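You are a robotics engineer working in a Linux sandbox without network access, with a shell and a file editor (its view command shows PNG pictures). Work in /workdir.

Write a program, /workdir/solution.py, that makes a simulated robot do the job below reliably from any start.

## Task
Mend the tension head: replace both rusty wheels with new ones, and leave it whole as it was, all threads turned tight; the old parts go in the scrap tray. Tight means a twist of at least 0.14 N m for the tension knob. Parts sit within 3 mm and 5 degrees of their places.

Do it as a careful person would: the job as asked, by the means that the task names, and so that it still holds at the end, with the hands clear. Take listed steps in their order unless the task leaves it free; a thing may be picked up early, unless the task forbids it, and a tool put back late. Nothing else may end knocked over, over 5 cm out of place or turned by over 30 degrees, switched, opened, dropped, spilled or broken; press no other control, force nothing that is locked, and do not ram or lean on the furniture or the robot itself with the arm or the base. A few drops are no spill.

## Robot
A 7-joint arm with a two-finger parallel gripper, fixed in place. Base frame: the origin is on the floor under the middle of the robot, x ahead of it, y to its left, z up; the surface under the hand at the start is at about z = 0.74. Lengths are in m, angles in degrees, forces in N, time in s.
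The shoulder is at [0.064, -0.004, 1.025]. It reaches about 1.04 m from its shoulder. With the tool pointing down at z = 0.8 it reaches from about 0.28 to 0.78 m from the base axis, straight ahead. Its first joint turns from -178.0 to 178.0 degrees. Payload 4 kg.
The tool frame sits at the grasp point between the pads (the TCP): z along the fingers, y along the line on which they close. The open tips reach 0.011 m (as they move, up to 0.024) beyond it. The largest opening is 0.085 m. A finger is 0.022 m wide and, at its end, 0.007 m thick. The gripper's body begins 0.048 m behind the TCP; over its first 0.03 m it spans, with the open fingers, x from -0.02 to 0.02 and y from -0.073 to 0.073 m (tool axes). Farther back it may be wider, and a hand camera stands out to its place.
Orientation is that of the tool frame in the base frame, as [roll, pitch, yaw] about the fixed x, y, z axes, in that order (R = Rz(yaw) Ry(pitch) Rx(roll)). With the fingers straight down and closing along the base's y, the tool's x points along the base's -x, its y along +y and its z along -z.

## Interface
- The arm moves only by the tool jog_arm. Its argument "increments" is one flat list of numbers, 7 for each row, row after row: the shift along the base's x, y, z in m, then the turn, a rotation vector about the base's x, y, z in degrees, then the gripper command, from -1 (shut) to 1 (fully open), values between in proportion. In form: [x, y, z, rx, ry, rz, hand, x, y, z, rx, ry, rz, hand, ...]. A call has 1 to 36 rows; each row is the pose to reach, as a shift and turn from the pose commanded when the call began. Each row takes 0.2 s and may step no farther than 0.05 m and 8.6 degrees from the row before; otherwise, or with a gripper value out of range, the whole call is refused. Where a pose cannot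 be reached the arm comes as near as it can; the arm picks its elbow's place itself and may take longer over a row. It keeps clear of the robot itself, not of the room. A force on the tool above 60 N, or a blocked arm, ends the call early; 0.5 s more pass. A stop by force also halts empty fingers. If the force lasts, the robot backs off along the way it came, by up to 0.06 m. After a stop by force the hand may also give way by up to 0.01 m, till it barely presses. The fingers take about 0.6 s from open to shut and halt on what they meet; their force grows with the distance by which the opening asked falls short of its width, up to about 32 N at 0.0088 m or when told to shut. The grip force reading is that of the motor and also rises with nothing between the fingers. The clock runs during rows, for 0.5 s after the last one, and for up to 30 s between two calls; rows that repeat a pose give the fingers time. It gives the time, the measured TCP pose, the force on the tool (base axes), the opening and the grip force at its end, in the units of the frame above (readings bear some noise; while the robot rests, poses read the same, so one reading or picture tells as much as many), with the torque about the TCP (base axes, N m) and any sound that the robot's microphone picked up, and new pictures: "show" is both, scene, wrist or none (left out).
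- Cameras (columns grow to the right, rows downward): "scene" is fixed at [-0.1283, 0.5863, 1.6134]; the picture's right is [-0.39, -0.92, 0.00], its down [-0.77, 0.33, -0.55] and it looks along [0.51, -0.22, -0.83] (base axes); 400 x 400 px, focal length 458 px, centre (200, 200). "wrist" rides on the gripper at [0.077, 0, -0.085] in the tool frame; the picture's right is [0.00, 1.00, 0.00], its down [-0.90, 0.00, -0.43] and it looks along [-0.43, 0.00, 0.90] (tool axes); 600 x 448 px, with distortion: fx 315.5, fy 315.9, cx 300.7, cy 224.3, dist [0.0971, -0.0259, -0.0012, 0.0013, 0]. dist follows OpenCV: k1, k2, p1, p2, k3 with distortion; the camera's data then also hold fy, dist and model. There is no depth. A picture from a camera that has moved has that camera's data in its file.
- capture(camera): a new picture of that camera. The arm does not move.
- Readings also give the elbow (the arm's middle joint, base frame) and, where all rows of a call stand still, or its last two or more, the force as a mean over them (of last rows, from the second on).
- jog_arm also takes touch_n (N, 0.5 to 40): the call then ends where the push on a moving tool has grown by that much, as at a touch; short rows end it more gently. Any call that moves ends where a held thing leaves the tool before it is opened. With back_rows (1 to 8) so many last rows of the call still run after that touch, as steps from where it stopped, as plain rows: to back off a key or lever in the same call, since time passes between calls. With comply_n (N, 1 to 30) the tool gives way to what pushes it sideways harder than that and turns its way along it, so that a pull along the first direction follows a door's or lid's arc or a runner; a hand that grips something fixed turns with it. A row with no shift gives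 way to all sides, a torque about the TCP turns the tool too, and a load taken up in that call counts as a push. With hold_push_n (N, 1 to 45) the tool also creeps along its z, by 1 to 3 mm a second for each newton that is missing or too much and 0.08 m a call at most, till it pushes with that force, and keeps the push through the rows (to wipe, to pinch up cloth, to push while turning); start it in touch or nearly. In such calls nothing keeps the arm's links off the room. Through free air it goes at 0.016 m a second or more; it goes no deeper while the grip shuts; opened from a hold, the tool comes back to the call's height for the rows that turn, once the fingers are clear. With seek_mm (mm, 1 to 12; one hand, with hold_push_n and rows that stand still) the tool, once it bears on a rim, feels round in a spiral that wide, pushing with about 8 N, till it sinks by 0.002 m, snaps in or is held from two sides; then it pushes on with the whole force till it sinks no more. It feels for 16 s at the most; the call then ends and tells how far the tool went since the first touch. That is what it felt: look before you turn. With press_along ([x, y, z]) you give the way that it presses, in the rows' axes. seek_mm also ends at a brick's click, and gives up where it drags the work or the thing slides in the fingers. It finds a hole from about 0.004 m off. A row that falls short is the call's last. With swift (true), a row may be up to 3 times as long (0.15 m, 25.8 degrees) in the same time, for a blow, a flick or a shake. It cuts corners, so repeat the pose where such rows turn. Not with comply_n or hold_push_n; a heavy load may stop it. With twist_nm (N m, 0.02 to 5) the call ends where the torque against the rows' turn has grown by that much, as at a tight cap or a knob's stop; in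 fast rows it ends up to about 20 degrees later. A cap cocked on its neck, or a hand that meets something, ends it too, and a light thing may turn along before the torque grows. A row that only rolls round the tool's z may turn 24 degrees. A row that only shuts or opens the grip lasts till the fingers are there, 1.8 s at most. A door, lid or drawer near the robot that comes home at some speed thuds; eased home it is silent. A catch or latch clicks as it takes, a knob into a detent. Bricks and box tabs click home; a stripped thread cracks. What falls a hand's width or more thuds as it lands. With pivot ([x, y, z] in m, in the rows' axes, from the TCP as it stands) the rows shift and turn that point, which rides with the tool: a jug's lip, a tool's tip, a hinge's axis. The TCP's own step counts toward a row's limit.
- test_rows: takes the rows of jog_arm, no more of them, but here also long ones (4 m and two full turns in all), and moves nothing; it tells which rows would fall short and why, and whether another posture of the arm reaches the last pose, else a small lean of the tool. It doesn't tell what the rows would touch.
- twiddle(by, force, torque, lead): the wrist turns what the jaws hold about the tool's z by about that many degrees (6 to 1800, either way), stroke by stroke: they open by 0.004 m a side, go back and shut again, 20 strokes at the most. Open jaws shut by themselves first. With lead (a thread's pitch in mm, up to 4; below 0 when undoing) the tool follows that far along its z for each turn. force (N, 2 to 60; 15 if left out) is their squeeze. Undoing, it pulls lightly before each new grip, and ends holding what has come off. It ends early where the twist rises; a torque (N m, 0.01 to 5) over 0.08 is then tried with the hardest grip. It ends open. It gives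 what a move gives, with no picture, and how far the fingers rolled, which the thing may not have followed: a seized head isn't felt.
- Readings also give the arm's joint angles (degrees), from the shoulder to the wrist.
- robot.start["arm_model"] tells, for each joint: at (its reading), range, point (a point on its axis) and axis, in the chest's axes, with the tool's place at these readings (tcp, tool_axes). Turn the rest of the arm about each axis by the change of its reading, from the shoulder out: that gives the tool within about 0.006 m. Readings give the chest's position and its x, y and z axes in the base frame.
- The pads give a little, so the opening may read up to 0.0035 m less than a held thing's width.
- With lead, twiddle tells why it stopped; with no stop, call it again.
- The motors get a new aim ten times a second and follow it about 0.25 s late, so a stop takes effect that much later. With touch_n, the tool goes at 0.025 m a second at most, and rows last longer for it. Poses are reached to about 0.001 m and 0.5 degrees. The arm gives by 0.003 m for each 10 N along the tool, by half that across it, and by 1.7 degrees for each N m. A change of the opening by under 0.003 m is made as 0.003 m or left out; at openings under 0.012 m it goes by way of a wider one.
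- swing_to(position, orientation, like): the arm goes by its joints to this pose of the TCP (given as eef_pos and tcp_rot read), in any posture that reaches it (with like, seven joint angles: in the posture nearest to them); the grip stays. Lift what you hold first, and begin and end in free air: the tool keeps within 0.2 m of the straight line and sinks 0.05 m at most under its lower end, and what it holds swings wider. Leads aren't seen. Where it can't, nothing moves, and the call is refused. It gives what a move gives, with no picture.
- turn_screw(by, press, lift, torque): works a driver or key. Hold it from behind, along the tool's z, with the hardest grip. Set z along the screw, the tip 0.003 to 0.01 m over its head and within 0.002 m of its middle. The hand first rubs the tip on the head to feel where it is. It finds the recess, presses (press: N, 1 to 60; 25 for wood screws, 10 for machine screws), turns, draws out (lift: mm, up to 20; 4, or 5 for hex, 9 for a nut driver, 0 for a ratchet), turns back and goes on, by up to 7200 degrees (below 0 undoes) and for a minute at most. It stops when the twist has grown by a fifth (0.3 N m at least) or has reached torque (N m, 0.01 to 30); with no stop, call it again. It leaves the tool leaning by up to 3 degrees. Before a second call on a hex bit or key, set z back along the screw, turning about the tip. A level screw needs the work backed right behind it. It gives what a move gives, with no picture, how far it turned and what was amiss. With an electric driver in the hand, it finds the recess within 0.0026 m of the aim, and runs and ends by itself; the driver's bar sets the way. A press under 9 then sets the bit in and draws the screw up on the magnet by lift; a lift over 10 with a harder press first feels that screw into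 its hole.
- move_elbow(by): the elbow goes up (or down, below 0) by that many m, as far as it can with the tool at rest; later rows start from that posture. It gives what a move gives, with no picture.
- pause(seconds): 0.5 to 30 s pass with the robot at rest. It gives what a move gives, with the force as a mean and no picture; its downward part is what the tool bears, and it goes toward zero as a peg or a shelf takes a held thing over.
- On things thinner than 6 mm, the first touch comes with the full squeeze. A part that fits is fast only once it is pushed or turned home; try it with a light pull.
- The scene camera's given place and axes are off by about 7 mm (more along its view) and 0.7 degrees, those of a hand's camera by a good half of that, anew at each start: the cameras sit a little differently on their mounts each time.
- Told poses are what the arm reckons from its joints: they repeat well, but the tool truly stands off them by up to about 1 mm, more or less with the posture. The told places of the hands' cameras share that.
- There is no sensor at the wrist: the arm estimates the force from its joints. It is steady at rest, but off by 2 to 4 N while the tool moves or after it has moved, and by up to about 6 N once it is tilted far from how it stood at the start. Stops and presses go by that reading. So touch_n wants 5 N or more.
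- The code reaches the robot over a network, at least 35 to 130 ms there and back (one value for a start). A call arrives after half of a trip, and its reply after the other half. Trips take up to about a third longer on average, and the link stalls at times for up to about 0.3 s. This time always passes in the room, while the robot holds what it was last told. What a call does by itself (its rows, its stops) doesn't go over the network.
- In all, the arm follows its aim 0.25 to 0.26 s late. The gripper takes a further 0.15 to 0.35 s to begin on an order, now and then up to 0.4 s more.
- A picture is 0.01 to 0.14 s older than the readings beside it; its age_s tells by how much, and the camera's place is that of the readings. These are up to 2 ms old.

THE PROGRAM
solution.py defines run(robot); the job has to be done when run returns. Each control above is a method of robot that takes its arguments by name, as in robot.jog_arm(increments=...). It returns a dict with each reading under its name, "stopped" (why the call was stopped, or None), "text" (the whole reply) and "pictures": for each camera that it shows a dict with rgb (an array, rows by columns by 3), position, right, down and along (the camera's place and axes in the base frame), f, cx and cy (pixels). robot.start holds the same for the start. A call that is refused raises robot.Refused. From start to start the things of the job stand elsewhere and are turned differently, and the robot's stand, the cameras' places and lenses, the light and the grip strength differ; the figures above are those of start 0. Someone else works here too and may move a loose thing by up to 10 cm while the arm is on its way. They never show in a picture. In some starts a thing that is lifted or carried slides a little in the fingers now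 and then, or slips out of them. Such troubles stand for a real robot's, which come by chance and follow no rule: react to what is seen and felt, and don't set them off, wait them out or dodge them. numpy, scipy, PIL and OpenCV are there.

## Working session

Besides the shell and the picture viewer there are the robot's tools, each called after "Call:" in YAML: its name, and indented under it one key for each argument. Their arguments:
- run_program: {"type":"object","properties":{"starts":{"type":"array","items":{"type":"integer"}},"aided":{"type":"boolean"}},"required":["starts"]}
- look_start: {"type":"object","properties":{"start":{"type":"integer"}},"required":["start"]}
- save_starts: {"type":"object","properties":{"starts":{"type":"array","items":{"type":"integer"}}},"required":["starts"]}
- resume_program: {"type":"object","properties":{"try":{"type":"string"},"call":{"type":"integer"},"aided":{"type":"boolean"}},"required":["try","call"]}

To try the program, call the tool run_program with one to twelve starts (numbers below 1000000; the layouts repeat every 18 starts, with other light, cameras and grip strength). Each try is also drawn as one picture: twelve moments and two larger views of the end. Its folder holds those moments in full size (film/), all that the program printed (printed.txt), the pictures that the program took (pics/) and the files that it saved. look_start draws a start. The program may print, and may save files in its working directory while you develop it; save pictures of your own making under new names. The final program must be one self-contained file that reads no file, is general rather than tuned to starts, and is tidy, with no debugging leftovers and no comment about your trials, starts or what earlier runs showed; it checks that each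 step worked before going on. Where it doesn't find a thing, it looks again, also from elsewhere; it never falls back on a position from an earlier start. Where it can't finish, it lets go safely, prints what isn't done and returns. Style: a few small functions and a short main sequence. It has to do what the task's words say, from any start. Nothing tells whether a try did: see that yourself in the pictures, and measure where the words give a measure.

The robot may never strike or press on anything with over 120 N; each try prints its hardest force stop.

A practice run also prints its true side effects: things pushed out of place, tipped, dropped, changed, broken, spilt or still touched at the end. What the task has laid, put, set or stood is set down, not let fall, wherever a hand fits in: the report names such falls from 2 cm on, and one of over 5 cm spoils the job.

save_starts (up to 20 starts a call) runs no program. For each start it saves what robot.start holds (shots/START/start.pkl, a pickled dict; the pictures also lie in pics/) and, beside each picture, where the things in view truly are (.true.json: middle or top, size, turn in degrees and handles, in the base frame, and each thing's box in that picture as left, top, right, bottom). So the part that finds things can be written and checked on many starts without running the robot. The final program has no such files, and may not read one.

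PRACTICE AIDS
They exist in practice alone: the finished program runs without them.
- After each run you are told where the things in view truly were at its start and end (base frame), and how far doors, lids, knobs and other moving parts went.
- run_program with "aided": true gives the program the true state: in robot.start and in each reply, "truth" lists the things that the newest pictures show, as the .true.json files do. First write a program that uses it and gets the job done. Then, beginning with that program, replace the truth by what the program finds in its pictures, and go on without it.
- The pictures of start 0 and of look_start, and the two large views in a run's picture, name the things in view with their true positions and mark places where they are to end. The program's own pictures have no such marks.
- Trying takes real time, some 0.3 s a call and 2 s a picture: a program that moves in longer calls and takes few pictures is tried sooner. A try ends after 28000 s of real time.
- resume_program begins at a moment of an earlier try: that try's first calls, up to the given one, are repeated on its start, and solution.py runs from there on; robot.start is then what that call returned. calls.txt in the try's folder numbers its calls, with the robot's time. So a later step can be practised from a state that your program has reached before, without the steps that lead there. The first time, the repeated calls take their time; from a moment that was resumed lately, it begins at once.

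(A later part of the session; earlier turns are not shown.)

```bash
cd /workdir && wc -l main.py && sed -n 1,330p main.py
```

```text
802 main.py
"""Mend the tension head: swap its two rusty wheels for new ones."""
from collections import namedtuple

import cv2
import numpy as np
from scipy import ndimage
from scipy.optimize import least_squares
from scipy.spatial.transform import Rotation

# Heights in the base frame and sizes of the tension head (m).
TABLE = 0.74
TRAY_FLOOR = TABLE + 0.004
TRAY_RIM = TABLE + 0.027
PLATE = TABLE + 0.034
POST_TIP = TABLE + 0.1015
THREAD_START = TABLE + 0.094
KNOB_TOP = TABLE + 0.108
PLATE_HALF = np.array([0.14, 0.044])
POSTS = (np.arange(4) - 1.5) * 0.068
BORE = 0.0032
LEAD_MM = 1.0
TWIST = 0.25

# Fingertip heights for travelling, and the lane in front of the head.
LOW = TABLE + 0.045
CLEAR = KNOB_TOP + 0.012
SURVEY = TABLE + 0.28
LANE = -0.11

# The arm and its hand.
UP = np.array([0.0, 0.0, 1.0])
SHOULDER = np.array([0.06, 0.0, 1.025])
REACH = 0.73
TIP = 0.024
WRIST_TO_TIP = 0.334
FULL_OPEN = 0.085
BITE = 0.002


# ---------------------------------------------------------------- pictures

def channels(img):
    return np.moveaxis(img + 4.0, -1, 0)


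def is_blue(img):
    r, g, b = channels(img)
    return (b > 1.45 * g) & (b > 1.8 * r)


def is_bluish(img):
    r, g, b = channels(img)
    return b > 1.35 * r


def is_red(img):
    r, g, b = channels(img)
    return (r > 1.9 * g) & (b > 0.72 * g) & (r > 60)


def is_rusty(img):
    r, g, b = channels(img)
    return (r > 1.4 * g) & (b < 0.8 * g)


def is_pale(img):
    r, g, b = channels(img)
    return (r < 1.3 * b) & (b < 1.3 * r) & (g > 55)


def is_black(img):
    return img.max(-1) < 75


Part = namedtuple("Part", "name radius height seat colour bored")
KNOB = Part("tension knob", 0.013, 0.02, THREAD_START, is_blue, False)
BARREL = Part("spring barrel", 0.0095, 0.02, TABLE + 0.068, is_black, True)
DISC = Part("pressure disc", 0.0135, 0.01, TABLE + 0.058, is_pale, True)
OLD_WHEEL = Part("rusty wheel", 0.018, 0.01, TABLE + 0.048, is_rusty, True)
NEW_WHEEL = Part("new wheel", 0.018, 0.01, TABLE + 0.048, is_pale, True)


class Trouble(Exception):
    """A step has not worked."""


class Slipped(Trouble):
    """The part has left the fingers."""


def at(xy, z):
    return np.array([xy[0], xy[1], z])


def heading(v):
    return np.degrees(np.arctan2(v[1], v[0]))


def wrap(angle):
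    return (angle + 180) % 360 - 180


def project(pic, mount, points):
    """Pixel columns and rows of points; mount corrects the camera's place and axes."""
    axes = np.column_stack([pic["right"], pic["down"], pic["along"]])
    eye = pic["position"] + axes @ mount[:3]
    local = (points - eye) @ axes @ Rotation.from_rotvec(mount[3:]).as_matrix()
    x, y = np.moveaxis(local[..., :2] / np.maximum(local[..., 2:], 1e-3), -1, 0)
    k1, k2, p1, p2, k3 = pic.get("dist", np.zeros(5))
    r2 = np.minimum(x * x + y * y, 2.0)
    k = 1 + r2 * (k1 + r2 * (k2 + r2 * k3))
    col = pic["cx"] + pic["f"] * (x * k + 2 * p1 * x * y + p2 * (r2 + 2 * x * x))
    row = pic["cy"] + pic.get("fy", pic["f"]) * (y * k + p1 * (r2 + 2 * y * y) + 2 * p2 * x * y)
    return col, row


class View:
    """A picture; gap is the free width between the fingers, None if nothing is hidden."""

    def __init__(self, pic, mount=np.zeros(6), gap=None):
        self.pic, self.mount, self.gap = pic, mount, gap
        self.rgb = pic["rgb"].astype(np.float32)

    def sample(self, xy, z):
        """The colours at a grid of points of the level z, and which of them are in sight."""
        col, row = project(self.pic, self.mount, np.dstack([xy, np.full(xy.shape[:2], z)]))
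        height, width = self.rgb.shape[:2]
        seen = (col > 2) & (col < width - 3) & (row > 2) & (row < height - 3)
        if self.gap is not None:
            between = (row < 380) & (abs(col - self.pic["cx"]) < self.gap * 1100 - 8)
            seen &= between | (row < (250 if self.gap else 225))
        img = cv2.remap(self.rgb, col.astype(np.float32), row.astype(np.float32),
                        cv2.INTER_LINEAR, borderMode=cv2.BORDER_REPLICATE)
        return img, seen

    def share(self, colour, centre, z, inner, outer):
        """The share of a ring round centre that has the colour."""
        angle = np.linspace(0, 2 * np.pi, 48, endpoint=False)
        ring = np.linspace(inner, outer, 4)[:, None, None] * np.column_stack([np.cos(angle), np.sin(angle)])
        img, seen = self.sample(centre[:2] + ring, z)
        return (colour(img) & seen).sum() / max(seen.sum(), 24)


def grid(centre, half, step):
    ticks = np.arange(-round(half / step), round(half / step) + 1) * step
    return np.dstack(np.meshgrid(centre[0] + ticks, centre[1] + ticks))


def kernel_polar(radius):
    ticks = np.arange(-int(radius) - 4, int(radius) + 5)
    x, y = np.meshgrid(ticks, ticks)
    return np.hypot(x, y), np.arctan2(y, x)


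def weighted(field, kernel):
    return cv2.filter2D(field.astype(np.float32), -1, kernel.astype(np.float32))


def disc_mean(field, radius):
    inside = kernel_polar(radius)[0] <= radius
    return weighted(field, inside / inside.sum())


def roundness(img, seen, radius):
    """How well the edges round each pixel form a circle of that radius, up to 1."""
    light = cv2.GaussianBlur(np.log(img + 20), (0, 0), 0.8)
    gx, gy = cv2.Sobel(light, -1, 1, 0, scale=1 / 8), cv2.Sobel(light, -1, 0, 1, scale=1 / 8)
    xx, yy, xy = (gx * gx).sum(2), (gy * gy).sum(2), (gx * gy).sum(2)
    trust = seen / (xx + yy + 0.05 ** 2)
    r, angle = kernel_polar(radius)
    ring = np.exp(-0.5 * (r - radius) ** 2)
    ring /= ring.sum()
    return (weighted((xx - yy) * trust, ring * np.cos(2 * angle))
            + weighted(2 * xy * trust, ring * np.sin(2 * angle)))


def peaks(score, xy, least):
    """The local maxima over least as (score, place), the best first."""
    tops = (score == ndimage.maximum_filter(score, 9)) & (score > least)
    step, found = xy[0, 1, 0] - xy[0, 0, 0], []
    for i, j in np.argwhere(tops[1:-1, 1:-1]) + 1:
        shift = [(a - c) / min(2 * (a - 2 * b + c), -1e-9)
                 for a, b, c in (score[i, j - 1:j + 2], score[i - 1:i + 2, j])]
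        found.append((score[i, j], xy[i, j] + step * np.array(shift)))
    return sorted(found, key=lambda peak: -peak[0])


def find_faces(view, part, centre, top, within, step=0.0005, least=0.45, bore=True):
    """Places near centre where the round top face of the part shows at the level top."""
    xy = grid(centre, within + part.radius + 6 * step, step)
    img, seen = view.sample(xy, top)
    score = roundness(img, seen, part.radius / step)
    if bore and part.bored and part is not BARREL:
        score = (2 * score + roundness(img, seen, BORE / step)) / 3
    return [place for _, place in peaks(score, xy, least)
            if np.linalg.norm(place - centre[:2]) <= within
            and view.share(part.colour, place, top, 0.005, part.radius - 0.002) > 0.6]


def find_row(view):
    """Rough places of four blue knobs in a row, or None."""
    step, pitch = 0.002, POSTS[1] - POSTS[0]
    xy = grid(SHOULDER, 0.9, step)
    img, seen = view.sample(xy, KNOB_TOP - 0.006)
    r, g, b = channels(img)
    blue = np.clip((b - np.maximum(g, r)) / (b + g + 22) / 0.12 - 1, 0, 1) * seen
    score = disc_mean(blue, 0.012 / step) - disc_mean(blue, 0.034 / step)
    spots = [place for _, place in peaks(score, xy, 0.35)[:30]]
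    best, best_row = 0.6, None
    for i, a in enumerate(spots):
        for c in spots[:i]:
            span = np.linalg.norm(c - a)
            gaps = round(span / pitch)
            if not 1 <= gaps <= 3 or abs(span - gaps * pitch) > 0.008:
                continue
            for first in range(4 - gaps):
                row = (a + c) / 2 + np.outer(np.arange(4) - first - gaps / 2, (c - a) / span * pitch)
                fit = ndimage.map_coordinates(score, ((row - xy[0, 0]) / step).T[::-1], order=1).mean()
                if fit > best:
                    best, best_row = fit, row
    return best_row


# ---------------------------------------------------------------- the hand

def upright(yaw):
    """The tool pointing down, with its camera side toward the heading yaw."""
    return Rotation.from_euler("xyz", [180, 0, yaw], degrees=True)


def lean_to_reach(tip):
    """The outward lean, as a rotation, without which the fingertips would not get there."""
    out = at(tip - SHOULDER, 0)
    far = np.linalg.norm(out)
    for lean in np.radians(np.arange(0, 35, 0.5)):
        rise = tip[2] + WRIST_TO_TIP * np.cos(lean) - SHOULDER[2]
        if np.hypot(far - WRIST_TO_TIP * np.sin(lean), rise) <= REACH:
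            return Rotation.from_rotvec(np.cross(out / far, UP) * lean)
    raise Trouble("a place is out of reach")


class Hand:
    """Moves the point between the shut fingertips and keeps track of what is held."""

    def __init__(self, robot):
        self.robot, self.mount, self.jaw, self.load = robot, np.zeros(6), FULL_OPEN, None
        self.aim, self.aim_rot = np.zeros(3), Rotation.identity()
        self.read(robot.start, 1.0)

    def read(self, reply, trust):
        """Take in a reply; trust is how far the commanded pose is now the measured one."""
        self.reply, self.opening = reply, reply["opening"]
        self.rot = Rotation.from_euler("xyz", reply["tcp_rot"], degrees=True)
        self.tip = reply["eef_pos"] + self.rot.apply(TIP * UP)
        self.yaw = heading(self.rot.apply([1, 0, 0]))
        self.aim = self.aim + trust * (self.tip - self.aim)
        self.aim_rot = (self.rot * self.aim_rot.inv()) ** trust * self.aim_rot
        if self.load and not self.holds(self.load):
            part, self.load = self.load, None
            raise Slipped(f"the {part.name} slipped out")

    def holds(self, part):
        return -0.004 < self.opening - 2 * part.radius < 0.003

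    def jog(self, poses, **options):
        """Run through poses (tip, rotation); True if the arm was stopped on the way."""
        start, back = self.aim - self.aim_rot.apply(TIP * UP), self.aim_rot.inv()
        rows = [[*(tip - rot.apply(TIP * UP) - start), *(rot * back).as_rotvec(degrees=True),
                 2 * self.jaw / FULL_OPEN - 1] for tip, rot in poses]
        reply = self.robot.jog_arm(increments=np.ravel(rows).tolist(), show="none", **options)
        self.aim, self.aim_rot = poses[-1]
        short = np.linalg.norm(reply["eef_pos"] - start - rows[-1][:3]) > 0.003
        self.read(reply, 1.0 if reply["stopped"] or short else 0.3)
        return bool(reply["stopped"])

    def turn_to(self, yaw, tip):
        """The turn to that heading that keeps the last joint within its range."""
        turn = wrap(yaw - heading(self.aim_rot.apply([1, 0, 0])))
        swing = wrap(heading(tip - SHOULDER) - heading(self.tip - SHOULDER))
        joint = self.reply["joint angles"][6] - swing + turn
        return turn - 360 * np.sign(joint) if abs(joint) > 180 else turn

    def go(self, tip, yaw=None, rot=None, step=0.04, touch=None):
        """Move in a straight line; True if a touch ended the move."""
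        if rot is None:
            rot = lean_to_reach(tip) * upright(self.yaw if yaw is None else yaw)
        turn = self.turn_to(heading(rot.apply([1, 0, 0])), tip)
        start, start_rot = self.aim, self.aim_rot
        tilt = rot * (Rotation.from_euler("z", turn, degrees=True) * start_rot).inv()
        angle = abs(turn) + np.degrees(tilt.magnitude())
        count = max(1, int(np.ceil(max(np.linalg.norm(tip - start) / step, angle / 8))))
        poses = [(start + t * (tip - start),
                  tilt ** t * Rotation.from_euler("z", t * turn, degrees=True) * start_rot)
                 for t in np.arange(1, count + 1) / count]
        per_call = 36 if angle < 170 else 20
        for first in range(0, count, per_call):
            if self.jog(poses[first:first + per_call], **({"touch_n": touch} if touch else {})):
                if touch:
                    return True
                raise Trouble(f"the arm was stopped: {self.reply['stopped']}")
        return False

    def rise(self, z, step=0.02):
        if self.aim[2] < z - 0.002:
            self.go(at(self.aim, z), step=step)

    def lower(self, target, rot):
        """Feel the way down to target; the height by which it stays short."""
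        for _ in range(3):
            before = self.tip[2]
            if not self.go(target, rot=rot, step=0.0025, touch=6):
                break
            if self.tip[2] - target[2] < 0.006 or before - self.tip[2] < 0.001:
                break
        return self.tip[2] - target[2]

    def seek(self):
        """Feel round for the post with the bore of the held part, and push it down."""
        self.jog([(self.aim, self.aim_rot)] * 3, hold_push_n=8, seek_mm=5)
        self.read(self.reply, 1.0)

    def set_jaw(self, width):
        self.jaw, self.load = min(width, FULL_OPEN), None
        self.jog([(self.aim, self.aim_rot)])

    def open_for(self, part):
        self.set_jaw(2 * part.radius + 0.014)

    def grip(self, part):
        self.set_jaw(0.0)
```

```bash
cd /workdir && sed -n 331,700p main.py
```

```text
        if not self.holds(part):
            self.open_for(part)
            raise Slipped(f"the fingers did not close on the {part.name}")
        self.load = part

    def twiddle(self, by, **options):
        """Turn the knob; why it stopped, or None."""
        self.load = None
        self.read(self.robot.twiddle(by=by, lead=LEAD_MM * np.sign(by), **options), 1.0)
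        if self.holds(KNOB):
            self.jaw, self.load = 0.0, KNOB
        else:
            self.jaw = 2 * KNOB.radius + 0.014
        return self.reply["stopped"]

    def look(self):
        pic = self.robot.capture(camera="wrist")["pictures"]["wrist"]
        return View(pic, self.mount, 0.0 if self.load else self.opening)

    def offset_of_load(self):
        """Where the held part shows, from where it ought to; None if it is not made out."""
        view = View(self.look().pic, self.mount)
        face = self.tip - self.rot.apply(UP) * (self.load.height - BITE)
        found = find_faces(view, self.load, face, face[2], 0.008, least=0.3)
        return found[0] - face[:2] if found else None


# ---------------------------------------------------------------- the bench

class Head:
    """The tension head's frame: u along the posts, n away from the robot."""

    def __init__(self, row):
        self.centre = row.mean(0)
        u = (row[-1] - row[0]) / np.linalg.norm(row[-1] - row[0])
        self.axes = np.array([u, [-u[1], u[0]]])
        self.axes *= np.sign(self.axes[1] @ self.centre)
        self.facing = heading(self.axes[1])
        self.yaw = self.facing + 90
        self.posts = [self.world(u, 0) for u in POSTS]

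    def world(self, u, n):
        return self.centre + np.array([u, n]) @ self.axes

    def local(self, xy):
        return (xy[..., :2] - self.centre) @ self.axes.T

    def gap(self, xy):
        """The distance from the line of posts."""
        u, n = np.moveaxis(self.local(xy), -1, 0)
        return np.hypot(np.maximum(abs(u) - POSTS[-1], 0), n)

    def covers(self, xy, margin=0.0):
        return np.all(abs(self.local(xy)) < PLATE_HALF + margin, axis=-1)


def sight_head(hand):
    """Find the head roughly, swinging the hand round the base if it is not in view."""
    pictures, home, yaw = hand.robot.start["pictures"], hand.tip, hand.yaw
    views = [View(pictures["scene"]), View(pictures["wrist"], gap=hand.opening)]
    for swing in (30, -30, 60, -60, 90, -90, 0):
        for view in views:
            row = find_row(view)
            if row is not None:
                return Head(row)
        turn = Rotation.from_euler("z", swing, degrees=True)
        hand.go(at(SHOULDER + turn.apply(home - SHOULDER), SURVEY + 0.06), yaw + swing - 45)
        views = [View(hand.robot.capture(camera="scene")["pictures"]["scene"]), hand.look()]
    raise Trouble("the tension head was not found")


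def fit_head(views, head):
    """Fit the row of knobs and the camera's seat on the hand to several views together."""
    sightings = [(view.pic, u, np.array(project(view.pic, view.mount, at(place, KNOB_TOP))))
                 for view in views for u, post in zip(POSTS, head.posts)
                 for place in find_faces(view, KNOB, post, KNOB_TOP, 0.02, least=0.5)[:1]]
    if len(sightings) < 8:
        raise Trouble("the knobs were not made out")

    def knob(x, u):
        return x[6:8] + u * np.array([np.cos(x[8]), np.sin(x[8])])

    def misfit(x):
        errors = [project(pic, x[:6], at(knob(x, u), KNOB_TOP)) - px for pic, u, px in sightings]
        return np.concatenate([*errors, x[:3] / 0.008, x[3:6] / 0.016])

    guess = [0] * 6 + [*head.centre, np.radians(heading(head.axes[0]))]
    x = least_squares(misfit, guess, loss="soft_l1", x_scale=0.001).x
    return Head(np.array([knob(x, u) for u in POSTS])), x[:6]


def measure_head(hand):
    """The head, and those of its posts that bear a rusty wheel."""
    head = sight_head(hand)
    hand.go(at(head.world(0, -0.05), SURVEY), head.facing)
    views = [hand.look()]
    row = find_row(views[0])
    head = head if row is None else Head(row)
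    for turn, height in ((0, 0.08), (-90, 0.08), (90, 0.08), (90, 0.03)):
        hand.go(at(head.centre, KNOB_TOP + height), head.facing + turn)
        views.append(hand.look())
    head, hand.mount = fit_head(views, head)
    views = [View(view.pic, hand.mount, view.gap) for view in views]
    top = OLD_WHEEL.seat + OLD_WHEEL.height
    rust = [max(view.share(is_rusty, post, top, 0.015, 0.017) for view in views) for post in head.posts]
    return head, [head.posts[i] for i in sorted(np.argsort(rust)[-2:]) if rust[i] > 0.2]


def travel(hand, head, xy, yaw, z=LOW):
    """Bring the fingertips over xy, by way of the lane and high enough where the head is."""
    (u0, n0), (u1, n1) = head.local(hand.aim), head.local(xy)
    route = [hand.aim[:2], xy[:2]]
    if abs(u1 - u0) > 0.1 or abs(wrap(yaw - hand.yaw)) > 20 and n0 > LANE and hand.aim[2] < CLEAR - 0.005:
        route[1:1] = [head.world(u0, min(n0, LANE)), head.world(u1, min(n1, LANE))]
    for leg, (a, b) in enumerate(zip(route, route[1:])):
        level = max(z, CLEAR if head.gap(np.linspace(a, b, 20)).min() < 0.085 else LOW)
        if abs(hand.aim[2] - level) > 0.003:
            hand.go(at(a, level), step=0.02 if hand.load else 0.04)
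        turning = leg == 1 or len(route) == 2
        if turning or np.linalg.norm(b - a) > 0.001:
            hand.go(at(b, level), yaw if turning else None, step=0.03)


def survey(hand, head, near):
    """Views of the bench from high up, the first of them from over near."""
    first = head.local(near)[0]
    for u in [first] + sorted((-0.28, 0.0, 0.28), key=lambda u: abs(u - first)):
        hand.rise(CLEAR)
        travel(hand, head, head.world(u, -0.04), hand.yaw, CLEAR)
        hand.go(at(hand.aim, SURVEY), head.facing)
        yield hand.look()


def roomiest_yaw(head, xy, z, shunned=()):
    """The heading of the hand that keeps it best off the head and the board behind it."""
    outline = np.array([[x, side * y, h] for side in (-1, 1) for x, y, h in (
        (0.011, 0.03, 0), (-0.011, 0.03, 0), (0, 0.06, 0.05), (0, 0.073, 0.07),
        (0.06, 0.045, 0.09), (0.1, 0.045, 0.09), (0.08, 0, 0.09))])
    lean = lean_to_reach(at(xy, z)).magnitude()

    def room(yaw):
        points = at(xy, z) + Rotation.from_euler("z", yaw, degrees=True).apply(outline)
        (u, n), h = head.local(points).T, points[:, 2]
        stacks = np.min([np.linalg.norm(points[:, :2] - post, axis=1) for post in head.posts], 0) - 0.018
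        plate = np.maximum(abs(u) - PLATE_HALF[0], abs(n) - PLATE_HALF[1])
        board = np.maximum(abs(u) - 0.3, 0.05 + (h - TABLE) / 2 - n)
        free = np.minimum.reduce([np.maximum(stacks, h - KNOB_TOP), np.maximum(plate, h - PLATE + 0.01), board])
        slant = lean * abs(np.sin(np.radians(yaw - heading(at(xy, z) - SHOULDER))))
        tried = any(abs(wrap(2 * (yaw - other))) < 60 for other in shunned)
        return min(free.min(), 0.02) - 0.1 * slant - 1e-5 * abs(yaw - head.yaw) - 0.03 * tried

    return max(head.facing + np.arange(-120, 121, 15), key=room)


def support(view, head, xy, part):
    """The level on which a loose part at xy stands."""
    if head.covers(xy):
        return PLATE
    ring = (xy, TRAY_FLOOR, part.radius + 0.006, part.radius + 0.012)
    on_tray = view.share(is_bluish, *ring) + view.share(is_red, *ring) > 0.45
    return TRAY_FLOOR if on_tray else TABLE


def spot_part(view, head, part, near, within, step=0.0005):
    """Places (x, y, foot) of such parts that stand loose near a point, the nearest first."""
    places = []
    for level in (TABLE + 0.002, PLATE):
        for xy in find_faces(view, part, near, level + part.height, within, step):
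            foot = support(view, head, xy, part)
            on_post = min(np.linalg.norm(xy - post) for post in head.posts) < 0.022
            if abs(foot - level) < 0.01 and not on_post:
                places += [at(p, foot) for p in find_faces(view, part, xy, foot + part.height, 0.006)[:1]]
    return sorted(places, key=lambda place: np.linalg.norm(place[:2] - near[:2]))


def hover_over(hand, head, part, near, shunned):
    """Look from just above near; the part's place and the heading to take it with, or None."""
    for _ in range(3):
        yaw = roomiest_yaw(head, near, near[2], shunned)
        travel(hand, head, near, yaw, near[2] + 0.06)
        places = spot_part(hand.look(), head, part, near, 0.12)
        if not places:
            return None
        if np.linalg.norm(places[0] - near) < 0.015:
            return places[0], yaw
        near = places[0]
    return None


def locate(hand, head, part, near, shunned):
    """Find a loose part where it is expected, else anywhere on the bench."""
    found = near is not None and hover_over(hand, head, part, near, shunned)
    if found:
        return found
    start = head.world(0.28, 0) if near is None else near
    for view in survey(hand, head, start):
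        for place in spot_part(view, head, part, hand.tip, 0.4, 0.001)[:3]:
            found = hover_over(hand, head, part, place, shunned)
            if found:
                return found
    raise Trouble(f"no {part.name} was found")


def close_on(hand, part, place, yaw):
    """Go down round a part whose foot is at place and grip it."""
    rot = lean_to_reach(place) * upright(yaw)
    slant = 0.025 * abs(rot.apply([0, 1, 0])[2]) + 0.011 * abs(rot.apply([1, 0, 0])[2])
    target = place + UP * (BITE + slant)
    hand.go(target + UP * (part.height + 0.006), rot=rot, step=0.015)
    if hand.lower(target, rot) > 0.003:
        raise Slipped(f"the fingers did not get down round the {part.name}")
    hand.grip(part)


def pick_up(hand, head, part, near):
    """Take a loose part and lift it to the travelling height."""
    shunned = []
    for _ in range(5):
        hand.open_for(part)
        near, yaw = locate(hand, head, part, near, shunned)
        try:
            close_on(hand, part, near, yaw)
        except Slipped as why:
            print(f"{why}; looking again")
            shunned.append(yaw)
            hand.rise(near[2] + 0.05)
        else:
            return hand.rise(near[2] + 0.04, step=0.01)
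    raise Trouble(f"the {part.name} could not be picked up")


def free_place(view, floor, levels, room, wanted, allowed=None):
    """The point nearest to wanted with nothing but floor within room of it, or None."""
    step = 0.002
    xy = grid(wanted, 0.2, step)
    free = np.ones(xy.shape[:2], bool)
    for level in levels:
        img, seen = view.sample(xy, level)
        free &= ~ndimage.binary_opening(~floor(cv2.blur(img, (2, 2)), xy, seen), iterations=1) & seen
    good = ndimage.distance_transform_edt(np.pad(free, 1))[1:-1, 1:-1] * step >= room
    places = xy[good if allowed is None else good & allowed(xy)]
    return min(places, key=lambda place: np.linalg.norm(place - wanted), default=None)


def bare_wood(head):
    """A test for the colour of the table, learnt from the strip in front of the head."""
    def test(img, xy, seen):
        n = head.local(xy)[..., 1]
        strip = seen & (n < -0.06) & (n > -0.16)
        if not strip.any():
            return strip
        light = img.sum(2, keepdims=True) + 1
        tint = np.linalg.norm(img / light - np.median((img / light)[strip], 0), axis=2)
        wooden = np.median(img[strip], 0) @ [1, 0, -1.1] > 0
        return (tint < 0.035) & (light[..., 0] > 0.5 * np.median(light[strip])) & wooden
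    return test


def set_down(hand, place, yaw):
    """Lower the held part till it stands, let go and lift the hand off."""
    part, rot = hand.load, lean_to_reach(place) * upright(yaw)
    hand.go(place + UP * 0.016, rot=rot, step=0.01)
    hand.lower(place - UP * 0.004, rot)
    place = at(hand.tip, place[2])
    hand.open_for(part)
    hand.rise(place[2] + 0.05)
    return place


def park(hand, head):
    """Stand the held part on a bare spot of the table in front of the head."""
    here = np.clip(head.local(hand.aim)[0], -0.15, 0.3)
    for shift in (0, 0.06, -0.06, 0.12, -0.12, 0.18, -0.18):
        lane = head.world(here + shift, LANE)
        travel(hand, head, lane, head.yaw, CLEAR)
        spot = free_place(hand.look(), bare_wood(head), [TABLE], 0.04, lane,
                          lambda xy: abs(head.local(xy)[..., 1] - LANE + 0.02) < 0.03)
        if spot is not None:
            hand.go(at(spot, LOW), step=0.02)
            return set_down(hand, at(spot, TABLE), head.yaw)
    raise Trouble("there is no bare spot on the table")


def scrap_floor(img, xy, seen):
    """The scrap tray with its lettering, but without what lies in it."""
    red = ndimage.binary_opening(is_red(img) & seen, iterations=2)
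    return ndimage.binary_closing(red, iterations=6) & ~(is_rusty(img) & ~red)


def scrap_place(view, near):
    """A free place in the scrap tray, on the robot's side of it, or None."""
    for room in (0.036, 0.028):
        spot = free_place(view, scrap_floor, [TRAY_FLOOR, TRAY_RIM], room, near)
        if spot is not None:
            return spot
    return None


def find_scrap(hand, head):
    for view in survey(hand, head, head.world(-0.28, 0)):
        xy = grid(hand.tip, 0.45, 0.004)
        img, seen = view.sample(xy, TRAY_RIM)
        red = disc_mean(is_red(img) & seen, 10)
        if red.max() > 0.6:
            return xy[red > 0.9 * red.max()].mean(0)
    raise Trouble("the scrap tray was not found")


def discard(hand, head, tray):
    """Lay the held wheel in the scrap tray."""
    inward = (SHOULDER[:2] - tray) / np.linalg.norm(SHOULDER[:2] - tray)
    ahead = -head.axes[0]
    for back, side in ((0.05, 0), (0.0, 0), (0.12, 0), (0.05, 0.08), (-0.06, 0)):
        travel(hand, head, tray - back * ahead - (0.02 + side) * head.axes[1], head.yaw, CLEAR)
        spot = scrap_place(hand.look(), tray + 0.03 * inward - 0.05 * ahead)
        if spot is not None:
            hand.go(at(spot, LOW), head.yaw, step=0.02)
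            return set_down(hand, at(spot, TRAY_FLOOR), head.yaw)
    raise Trouble("there is no free place in the scrap tray")


# ---------------------------------------------------------------- the posts

def sits_on(view, part, post, foot, within=0.004):
    """The place where the part shows on the post, or None."""
    found = find_faces(view, part, post, foot + part.height, within, least=0.3, bore=False)
    return found[0] if found else None


def look_at_post(hand, head, post):
    travel(hand, head, post, head.yaw, CLEAR + 0.01)
    return hand.look()


def unscrew(hand, head, post):
    """Turn the knob off its thread; it ends in the fingers."""
    hand.open_for(KNOB)
    close_on(hand, KNOB, at(post, KNOB_TOP - KNOB.height), head.yaw)
    for _ in range(8):
        hand.twiddle(-720, force=60)
        if hand.load:
            return
        hand.go(at(post, min(hand.tip[2], THREAD_START + BITE)), step=0.005)
    raise Trouble("the knob does not come off")


def lift_off(hand, head, part, post):
    """Take the uppermost part off the post."""
    if part is KNOB:
        unscrew(hand, head, post)
    else:
        hand.open_for(part)
        close_on(hand, part, at(post, part.seat), head.yaw)
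    hand.go(at(hand.aim, POST_TIP + 0.008), rot=hand.aim_rot, step=0.005)
    hand.rise(CLEAR)


def slide_on(hand, head, post):
    """Lower the held part over the post to its seat; True if it got there."""
    part, rot = hand.load, upright(head.yaw)
    slack = 0.0035 if part is KNOB else 0.006
    hand.go(at(post, POST_TIP + 0.008), rot=rot, step=0.005)
    for _ in range(3):
        hand.lower(at(hand.aim if hand.tip[2] < POST_TIP - 0.003 else post, part.seat - 0.003), rot)
        if hand.tip[2] - BITE - part.seat < slack:
            return True
        hand.seek()
    return False
```

```bash
cd /workdir && cat vis_new.py && echo ------- && cat exp1.py && echo ------- && cat tail.py && echo ------- && cat load.py && cat show.sh && ls
```

```text
from main_v1 import *
import main_v1 as M

def is_black(img):
    r, g, b = channels(img)
    return (r < 1.4 * b) & (b < 1.4 * r) & (g < 80)

BARREL = BARREL._replace(colour=is_black); M.BARREL=BARREL
Pose = namedtuple("Pose", "xy level axis score")

def edges(img):
    light = cv2.GaussianBlur(np.log(img + 20), (0, 0), 0.8)
    slope = cv2.Sobel(light, -1, 1, 0, scale=1 / 8) + 1j * cv2.Sobel(light, -1, 0, 1, scale=1 / 8)
    return (slope ** 2).sum(2) / ((abs(slope) ** 2).sum(2) + 0.05 ** 2)

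def agreement(field, pattern):
    return (weighted(field.real, pattern.real) + weighted(field.imag, pattern.imag)) / abs(pattern).sum()

def sketch(part, axis, sight, step):
    half = round(1.4 * np.hypot(part.radius, part.height / 2) / step) + 4
    canvas = np.zeros((2 * half + 1, 2 * half + 1, 3), np.uint8)
    angle = np.linspace(0, 2 * np.pi, 32, endpoint=False)
    circle = np.column_stack([np.cos(angle), np.sin(angle)]) @ null_space([axis]).T
    end = np.copysign(part.height / 2, axis @ sight) * axis
    face = part.radius * circle + end
    shapes = [(np.vstack([face, face - 2 * end]), 60), (face, 250), (BORE * circle + end, 0)]
    for points, shade in shapes[:2 + part.bored]:
        flat = sight[:2] + (points[:, :2] - sight[:2]) * sight[2] / (sight[2] - points[:, 2:])
        corners = cv2.convexHull(np.int32((flat / step + half) * 16))
        cv2.fillConvexPoly(canvas, corners, (shade,) * 3, cv2.LINE_8, 4)
    return canvas.astype(np.float32)

from scipy.linalg import null_space

def middle_height(part, tilt):
    return part.radius * np.sin(tilt) + part.height / 2 * np.cos(tilt)

def fit_pose(view, part, near, level, step):
    poses = []
    for tilt, count, span in ((0, 1, 1), (30, 12, 2), (60, 24, 2), (90, 24, 1)):
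        tilt = np.radians(tilt)
        z = level + middle_height(part, tilt)
        xy = grid(near, 1.4 * np.hypot(part.radius, part.height / 2) + 0.014, step)
        img, seen = view.sample(xy, z)
        field, close = edges(img) * seen, np.linalg.norm(xy - near, axis=2) < 0.012
        for turn in np.arange(count) * span * np.pi / count:
            axis = np.array([np.sin(tilt) * np.cos(turn), np.sin(tilt) * np.sin(turn), np.cos(tilt)])
            drawn = sketch(part, axis, view.pic["position"] - at(near, z), step)
            score = agreement(field, edges(drawn)) * close
            i = np.unravel_index(score.argmax(), score.shape)
            inside = drawn[..., 0] > 0
            col = weighted(part.colour(img) & seen, inside / inside.sum())[i]
            poses.append((score[i], xy[i], axis, col))
    return poses

def candidates(view, part, near, level, within, step):
    xy = grid(near, within + 0.03, step)
    img, seen = view.sample(xy, level + part.height * 0.8)
    mask = part.colour(img) & seen
    blob = disc_mean(mask, 0.009 / step) - disc_mean(mask, 0.03 / step)
    return [(s,p) for s, p in peaks(ndimage.gaussian_filter(blob, 0.003 / step), xy, 0.15) if np.linalg.norm(p - near[:2]) < within]
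-------

def truth_of(hand, name, near):
    r = hand.robot.capture(camera="wrist")
    c = [t for t in r.get('truth') or [] if t['name'] == name]
    c.sort(key=lambda t: np.linalg.norm(np.array(t['centre'][:2]) - near[:2]))
    return c[0] if c else None

def tip(hand, head, spot, part):
    travel(hand, head, spot, head.yaw)
    rot = upright(head.yaw) * Rotation.from_euler("y", 62, degrees=True)
    hand.go(at(spot, TABLE + 0.035), rot=rot)
    hand.lower(at(spot, TABLE + 0.005), rot)
    hand.open_for(part)
    hand.go(at(hand.aim, TABLE + 0.05), rot=rot, step=0.01)
    hand.go(at(hand.aim, TABLE + 0.06), head.yaw)

def shots(hand, head, spot):
    for du, dn, z, yaw in ((0, 0, 0.06, 0), (0.077, 0, 0.06, 0), (0, 0, 0.06, -60), (0.03, -0.02, 0.13, -120), (0, 0.05, 0.28, -90)):
        hand.go(at(spot + np.array([du, dn]) @ head.axes, TABLE + z), head.yaw + yaw)
        hand.look()
    hand.go(at(spot, TABLE + 0.13), head.yaw)
    hand.go(at(spot, TABLE + 0.06), head.yaw)

def run(robot):
    hand = Hand(robot)
    head, rusty = measure_head(hand)
    np.save('cal.npy', np.r_[hand.mount, np.ravel(head.posts)])
    post = rusty[0]
    names = {KNOB: 'tension knob', BARREL: 'spring barrel', DISC: 'pressure disc', OLD_WHEEL: 'rusty wheel', NEW_WHEEL: 'tension wheel'}
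    for part, u in ((KNOB, -0.24), (BARREL, -0.17), (DISC, -0.10), (OLD_WHEEL, -0.03), (NEW_WHEEL, 0.04)):
        if part is NEW_WHEEL:
            pick_up(hand, head, part, None)
        else:
            look_at_post(hand, head, post)
            lift_off(hand, head, part, post)
        spot = head.world(u, -0.13)
        for k in range(2):
            tip(hand, head, spot, part)
            shots(hand, head, spot)
            t = truth_of(hand, names[part], spot)
            print(part.name, t and (t['centre'], t['tilt']), np.round(spot, 3))
            if k == 1 or t is None: break
            c = np.array(t['centre'])
            hand.go(at(c, TABLE + 0.045), head.yaw)
            hand.lower(at(c, max(c[2] - 0.006, TABLE + 0.002)), upright(head.yaw))
            hand.grip(part)
            hand.rise(LOW, 0.01)
-------


# ======== development only
import pickle as _pk, traceback as _tb
_log=open('trace.txt','w',buffering=1)
def _w(*a): print(*a,file=_log)
def _f(v):
    if isinstance(v,np.ndarray): return str(np.round(v,4).tolist())
    if isinstance(v,(float,np.floating)): return str(round(float(v),4))
    if isinstance(v,Part): return v.name
    if isinstance(v,(list,tuple)): return '('+','.join(_f(x) for x in v)+')'
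    if isinstance(v,(Hand,Head,View,Rotation)) or callable(v): return '.'
    return str(v)
class _Proxy:
    def __init__(s,r): s._r=r; s.start=r.start; s.Refused=r.Refused; s.n=0; s.known=set(); s.pics=[]
    def __getattr__(s,name):
        fn=getattr(s._r,name)
        def call(**k):
            o=fn(**k); s.n+=1
            kk={a:b for a,b in k.items() if a not in('increments','show')}
            if name=='capture':
                new=[]
                for t in o.get('truth') or []:
                    key=(t['name'],tuple(t.get('centre',t.get('top'))),t.get('tilt'))
                    if key not in s.known: s.known.add(key); new.append(f"{key[0]}{list(key[1])}y{t.get('yaw')}t{key[2]}")
                p=o['pictures'][k['camera']]; cv2.imwrite(f'c{s.n:04d}.png',p['rgb'][...,::-1])
                s.pics.append((s.n,{a:b for a,b in p.items() if a!='rgb'},s.last,o.get('truth'))); _pk.dump(s.pics,open('pics.pkl','wb'))
                _w(f'   #{s.n} capture',*new)
            else:
                s.last={a:o[a] for a in('eef_pos','tcp_rot','opening')}
                extra=[l for l in o['text'].split('\n') if not l.startswith(('t:','eef_pos','tcp_rot','wrist_force','moment','opening','finger_force','joint','elbow','chest','mean f'))]
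                _w(f"   #{s.n} {name}{kk or ''} t={o['t']} p={o['eef_pos']} r={o['tcp_rot']} F={o['wrist_force']} Mz={o['moment'][2]} w={o['opening']} j={o['joint angles'][3]},{o['joint angles'][6]}",*[e[:150] for e in extra])
            return o
        return call
def _wrap(owner,name):
    fn=owner[name] if isinstance(owner,dict) else getattr(owner,name)
    def g(*a,**k):
        _w('>',name,*[_f(x) for x in a if _f(x)!='.'])
        try: r=fn(*a,**k)
        except Exception as e: _w('<',name,'RAISED',repr(e)); raise
        _w('<',name,_f(r)); return r
    if isinstance(owner,dict): owner[name]=g
    else: setattr(owner,name,g)
for _n in 'fit_head measure_head hover_over locate pick_up set_down park find_scrap discard sits_on unscrew lift_off slide_on twist_felt tighten take_off put_on mend stand_up close_on spot_part'.split():
    if _n in globals(): _wrap(globals(),_n)
_wrap(Hand,'offset_of_load')
_run=run; _print=print
def print(*a,**k):
    _print(*a,**k)
    if not k: _print('PRINT',*a,file=_log)
def run(robot):
    _run(_Proxy(robot))
-------
import pickle, numpy as np, cv2, os
import main_v1 as M
def load(run):
    d=f'runs/{run}/'
    P=pickle.load(open(d+'pics.pkl','rb'))
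    out=[]
    for n,cam,last,truth in P:
        pic=dict(cam); pic['rgb']=cv2.imread(d+f'c{n:04d}.png')[...,::-1].copy()
        out.append((n,pic,last,truth or []))
    if os.path.exists(d+'cal.npy'): c=np.load(d+'cal.npy')
    else:
        views=[M.View(o[1],np.zeros(6),o[2]['opening']) for o in out[:5]]
        head=M.Head(M.find_row(views[0])); head,mount=M.fit_head(views,head)
        c=np.r_[mount,np.ravel(head.posts)]; np.save(d+'cal.npy',c)
    return out,c[:6],M.Head(c[6:].reshape(4,2))
#!/bin/bash
# show.sh run from to
sed -n "$2,$3p" runs/$1/trace.txt | sed -e 's/jog_arm//' -e 's/ j=[^ ]*//' -e 's/the commanded pose now.*//' -e 's/ Mz=[^ ]*//' | cut -c1-${4:-230}
exp1.py
lib0.py
load.py
m.png
m2.png
m_scene.png
m_wrist.png
main.py
main_v1.py
mont.py
mount0.npy
mount1.npy
mount10.npy
mount11.npy
mount2.npy
mount3.npy
mount4.npy
mount5.npy
mount6.npy
mount7.npy
mount8.npy
mount9.npy
pics
runs
shots
show.sh
solution.py
start0
t1.py
t2.py
t3.py
t4.py
t5.py
tab.py
tail.py
trace.txt
v1.py
v2.py
v3.py
vis_new.py
```

View /workdir/start0/pics/000_scene.png

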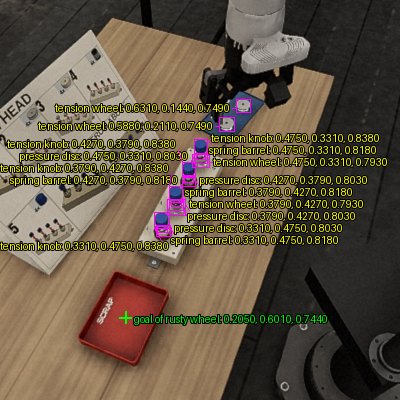

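View /workdir/start0/pics/000_wrist.png

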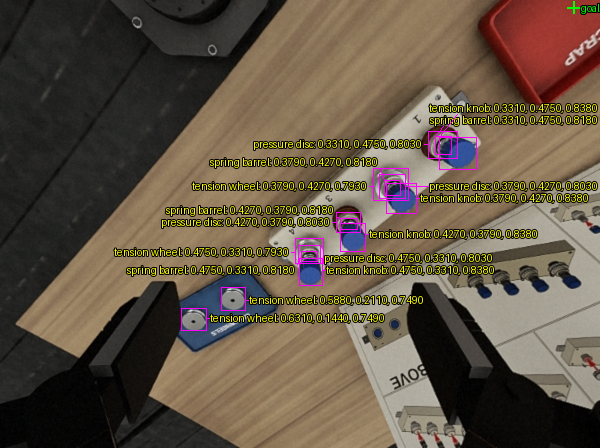

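```bash
cd /workdir && sed -n 700,810p main.py; cat t5.py; ls runs | tr '\n' ' '
```

```text
def twist_felt(hand):
    """Grip the knob and turn it on in small steps; the greatest twist that it bore."""
    rest = []
    for _ in range(3):
        hand.jog([(hand.aim, hand.aim_rot)] * 2)
        rest.append(hand.reply["moment"][2])
    hand.grip(KNOB)
    twist = 0.0
    for _ in range(15):
        hand.jog([(hand.aim, Rotation.from_euler("z", -1.5, degrees=True) * hand.aim_rot)] * 3)
        twist = max(twist, hand.reply["moment"][2] - np.mean(rest))
        if twist >= TWIST:
            break
    hand.open_for(KNOB)
    return twist


def tighten(hand, head, post):
    """Screw the knob down; the twist that it ends with."""
    twist = 0.0
    for _ in range(8):
        stopped = hand.twiddle(720, force=20, torque=TWIST)
        hand.open_for(KNOB)
        hand.go(at(post, max(hand.tip[2], KNOB_TOP - KNOB.height + BITE)), head.yaw if stopped else None, step=0.005)
        twist = twist_felt(hand) if stopped else 0.0
        if twist >= TWIST:
            break
    return twist


def take_off(hand, head, part, post, put_away):
    """Move a part from its post to where put_away lays it; its place there."""
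    dropped = None
    for _ in range(6):
        try:
            if sits_on(look_at_post(hand, head, post), part, post, part.seat, 0.006) is not None:
                lift_off(hand, head, part, post)
            elif dropped is None:
                raise Trouble(f"the {part.name} is not on its post")
            else:
                pick_up(hand, head, part, dropped)
            return put_away()
        except Slipped as why:
            print(f"{why}; trying again")
            dropped = at(hand.tip, TABLE)
            hand.open_for(part)
            hand.rise(CLEAR)
    raise Trouble(f"the {part.name} could not be taken off")


def put_on(hand, head, part, post, place):
    """Fetch a loose part and seat it on the post; a knob stays in the fingers."""
    for _ in range(8):
        try:
            pick_up(hand, head, part, place)
            leaning = hand.rot.apply(UP)[2] > -np.cos(np.radians(4))
            travel(hand, head, post, head.yaw)
            offset = hand.offset_of_load()
            if leaning or offset is None or np.linalg.norm(offset) > 0.003 or not slide_on(hand, head, post):
                print(f"taking a new hold of the {part.name}")
                hand.rise(CLEAR, step=0.005)
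                place = park(hand, head)
                continue
            if part is KNOB:
                return
        except Slipped as why:
            print(f"{why}; trying again")
        place = at(hand.tip, TABLE)
        hand.open_for(part)
        hand.rise(CLEAR)
        if sits_on(look_at_post(hand, head, post), part, post, part.seat) is not None:
            return
    raise Trouble(f"the {part.name} could not be put on")


def mend(hand, head, post):
    """Strip one post, swap its wheel and build it up again."""
    seated = KNOB_TOP - KNOB.height
    post = sits_on(look_at_post(hand, head, post), KNOB, post, seated)
    if post is None:
        raise Trouble("the knob was not made out")
    parked = {part: take_off(hand, head, part, post, lambda: park(hand, head)) for part in (KNOB, BARREL, DISC)}
    tray = find_scrap(hand, head)
    take_off(hand, head, OLD_WHEEL, post, lambda: discard(hand, head, tray))
    for part in (NEW_WHEEL, DISC, BARREL, KNOB):
        put_on(hand, head, part, post, parked.get(part))
    twist = tighten(hand, head, post)
    hand.rise(CLEAR)
    if twist < TWIST or sits_on(look_at_post(hand, head, post), KNOB, post, seated, 0.0015) is None:
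        raise Trouble("the knob is not down and tight")
    print(f"wheel replaced; its knob bears a twist of {twist:.2f} N m")


def run(robot):
    hand = Hand(robot)
    try:
        head, rusty = measure_head(hand)
        for post in rusty:
            mend(hand, head, post)
    except Trouble as why:
        print(f"not done: {why}")
    hand.rise(CLEAR + 0.03)
from vis_new import *
import glob,re,collections,pickle
from load import load
W=collections.defaultdict(list);O=collections.defaultdict(list);Z=collections.defaultdict(list);SC=collections.defaultdict(list)
P={p.name:p for p in (KNOB,BARREL,DISC,OLD_WHEEL,NEW_WHEEL)}
for run in sorted(glob.glob('runs/01[01]_*')):
    L=open(run+'/trace.txt').read().split('\n'); part=None
    try: out,mount,head=load(run[5:])
    except Exception: out=None
    for i,l in enumerate(L):
        m=re.match(r'> close_on ([a-z ]+) \[',l)
        if m: part=m[1]
        if l=='< close_on None': W[part].append(float(re.search(r' w=(\S+)',L[i-1])[1]))
        if l.startswith('< offset_of_load') and 'None' not in l:
            O[part].append(np.linalg.norm(eval(l[17:])))
            if out:
                n=int(re.search(r'#(\d+)',L[i-1])[1]); _,pic,last,_=[o for o in out if o[0]==n][0]
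                R=Rotation.from_euler('xyz',last['tcp_rot'],degrees=True); p=P[part]
                face=np.array(last['eef_pos'])+R.apply(UP)*(TIP-p.height+BITE)
                xy=grid(face,0.004+p.radius+0.003,0.0005); img,seen=View(pic,mount).sample(xy,face[2])
                s=roundness(img,seen,p.radius/0.0005)
                if p.bored and p is not BARREL: s=(2*s+roundness(img,seen,BORE/0.0005))/3
                SC[part].append(s[np.linalg.norm(xy-face[:2],axis=2)<0.004].max())
        if l=='< slide_on True': Z[part].append(eval(re.search(r' p=(\[.*?\])',L[i-1])[1])[2]-TIP-BITE-P[part].seat)
for k in W: print(k,'w',np.percentile(W[k],[0,5,50,100]).round(4),'off',O[k] and np.percentile(O[k],[50,95,100]).round(4),'seat',Z[k] and np.percentile(Z[k],[0,50,100]).round(4),'score',SC[k] and np.percentile(SC[k],[0,50]).round(2))
print('seeks',[ (r[5:],open(r+'/trace.txt').read().count('seek_mm')) for r in sorted(glob.glob('runs/01[01]_*'))])
002_start7 003_start0 004_start0 005_start0 006_start0 007_start0 008_start0 009_start0 009_start1 009_start10 009_start11 009_start2 009_start3 009_start4 009_start5 009_start6 009_start7 009_start8 009_start9 010_start0 010_start1 010_start4 010_start6 011_start10 011_start11 011_start13 011_start14 011_start16 011_start17 011_start2 011_start3 011_start5 011_start7 011_start8 011_start9 012_start0 012_start1 012_start8 
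```

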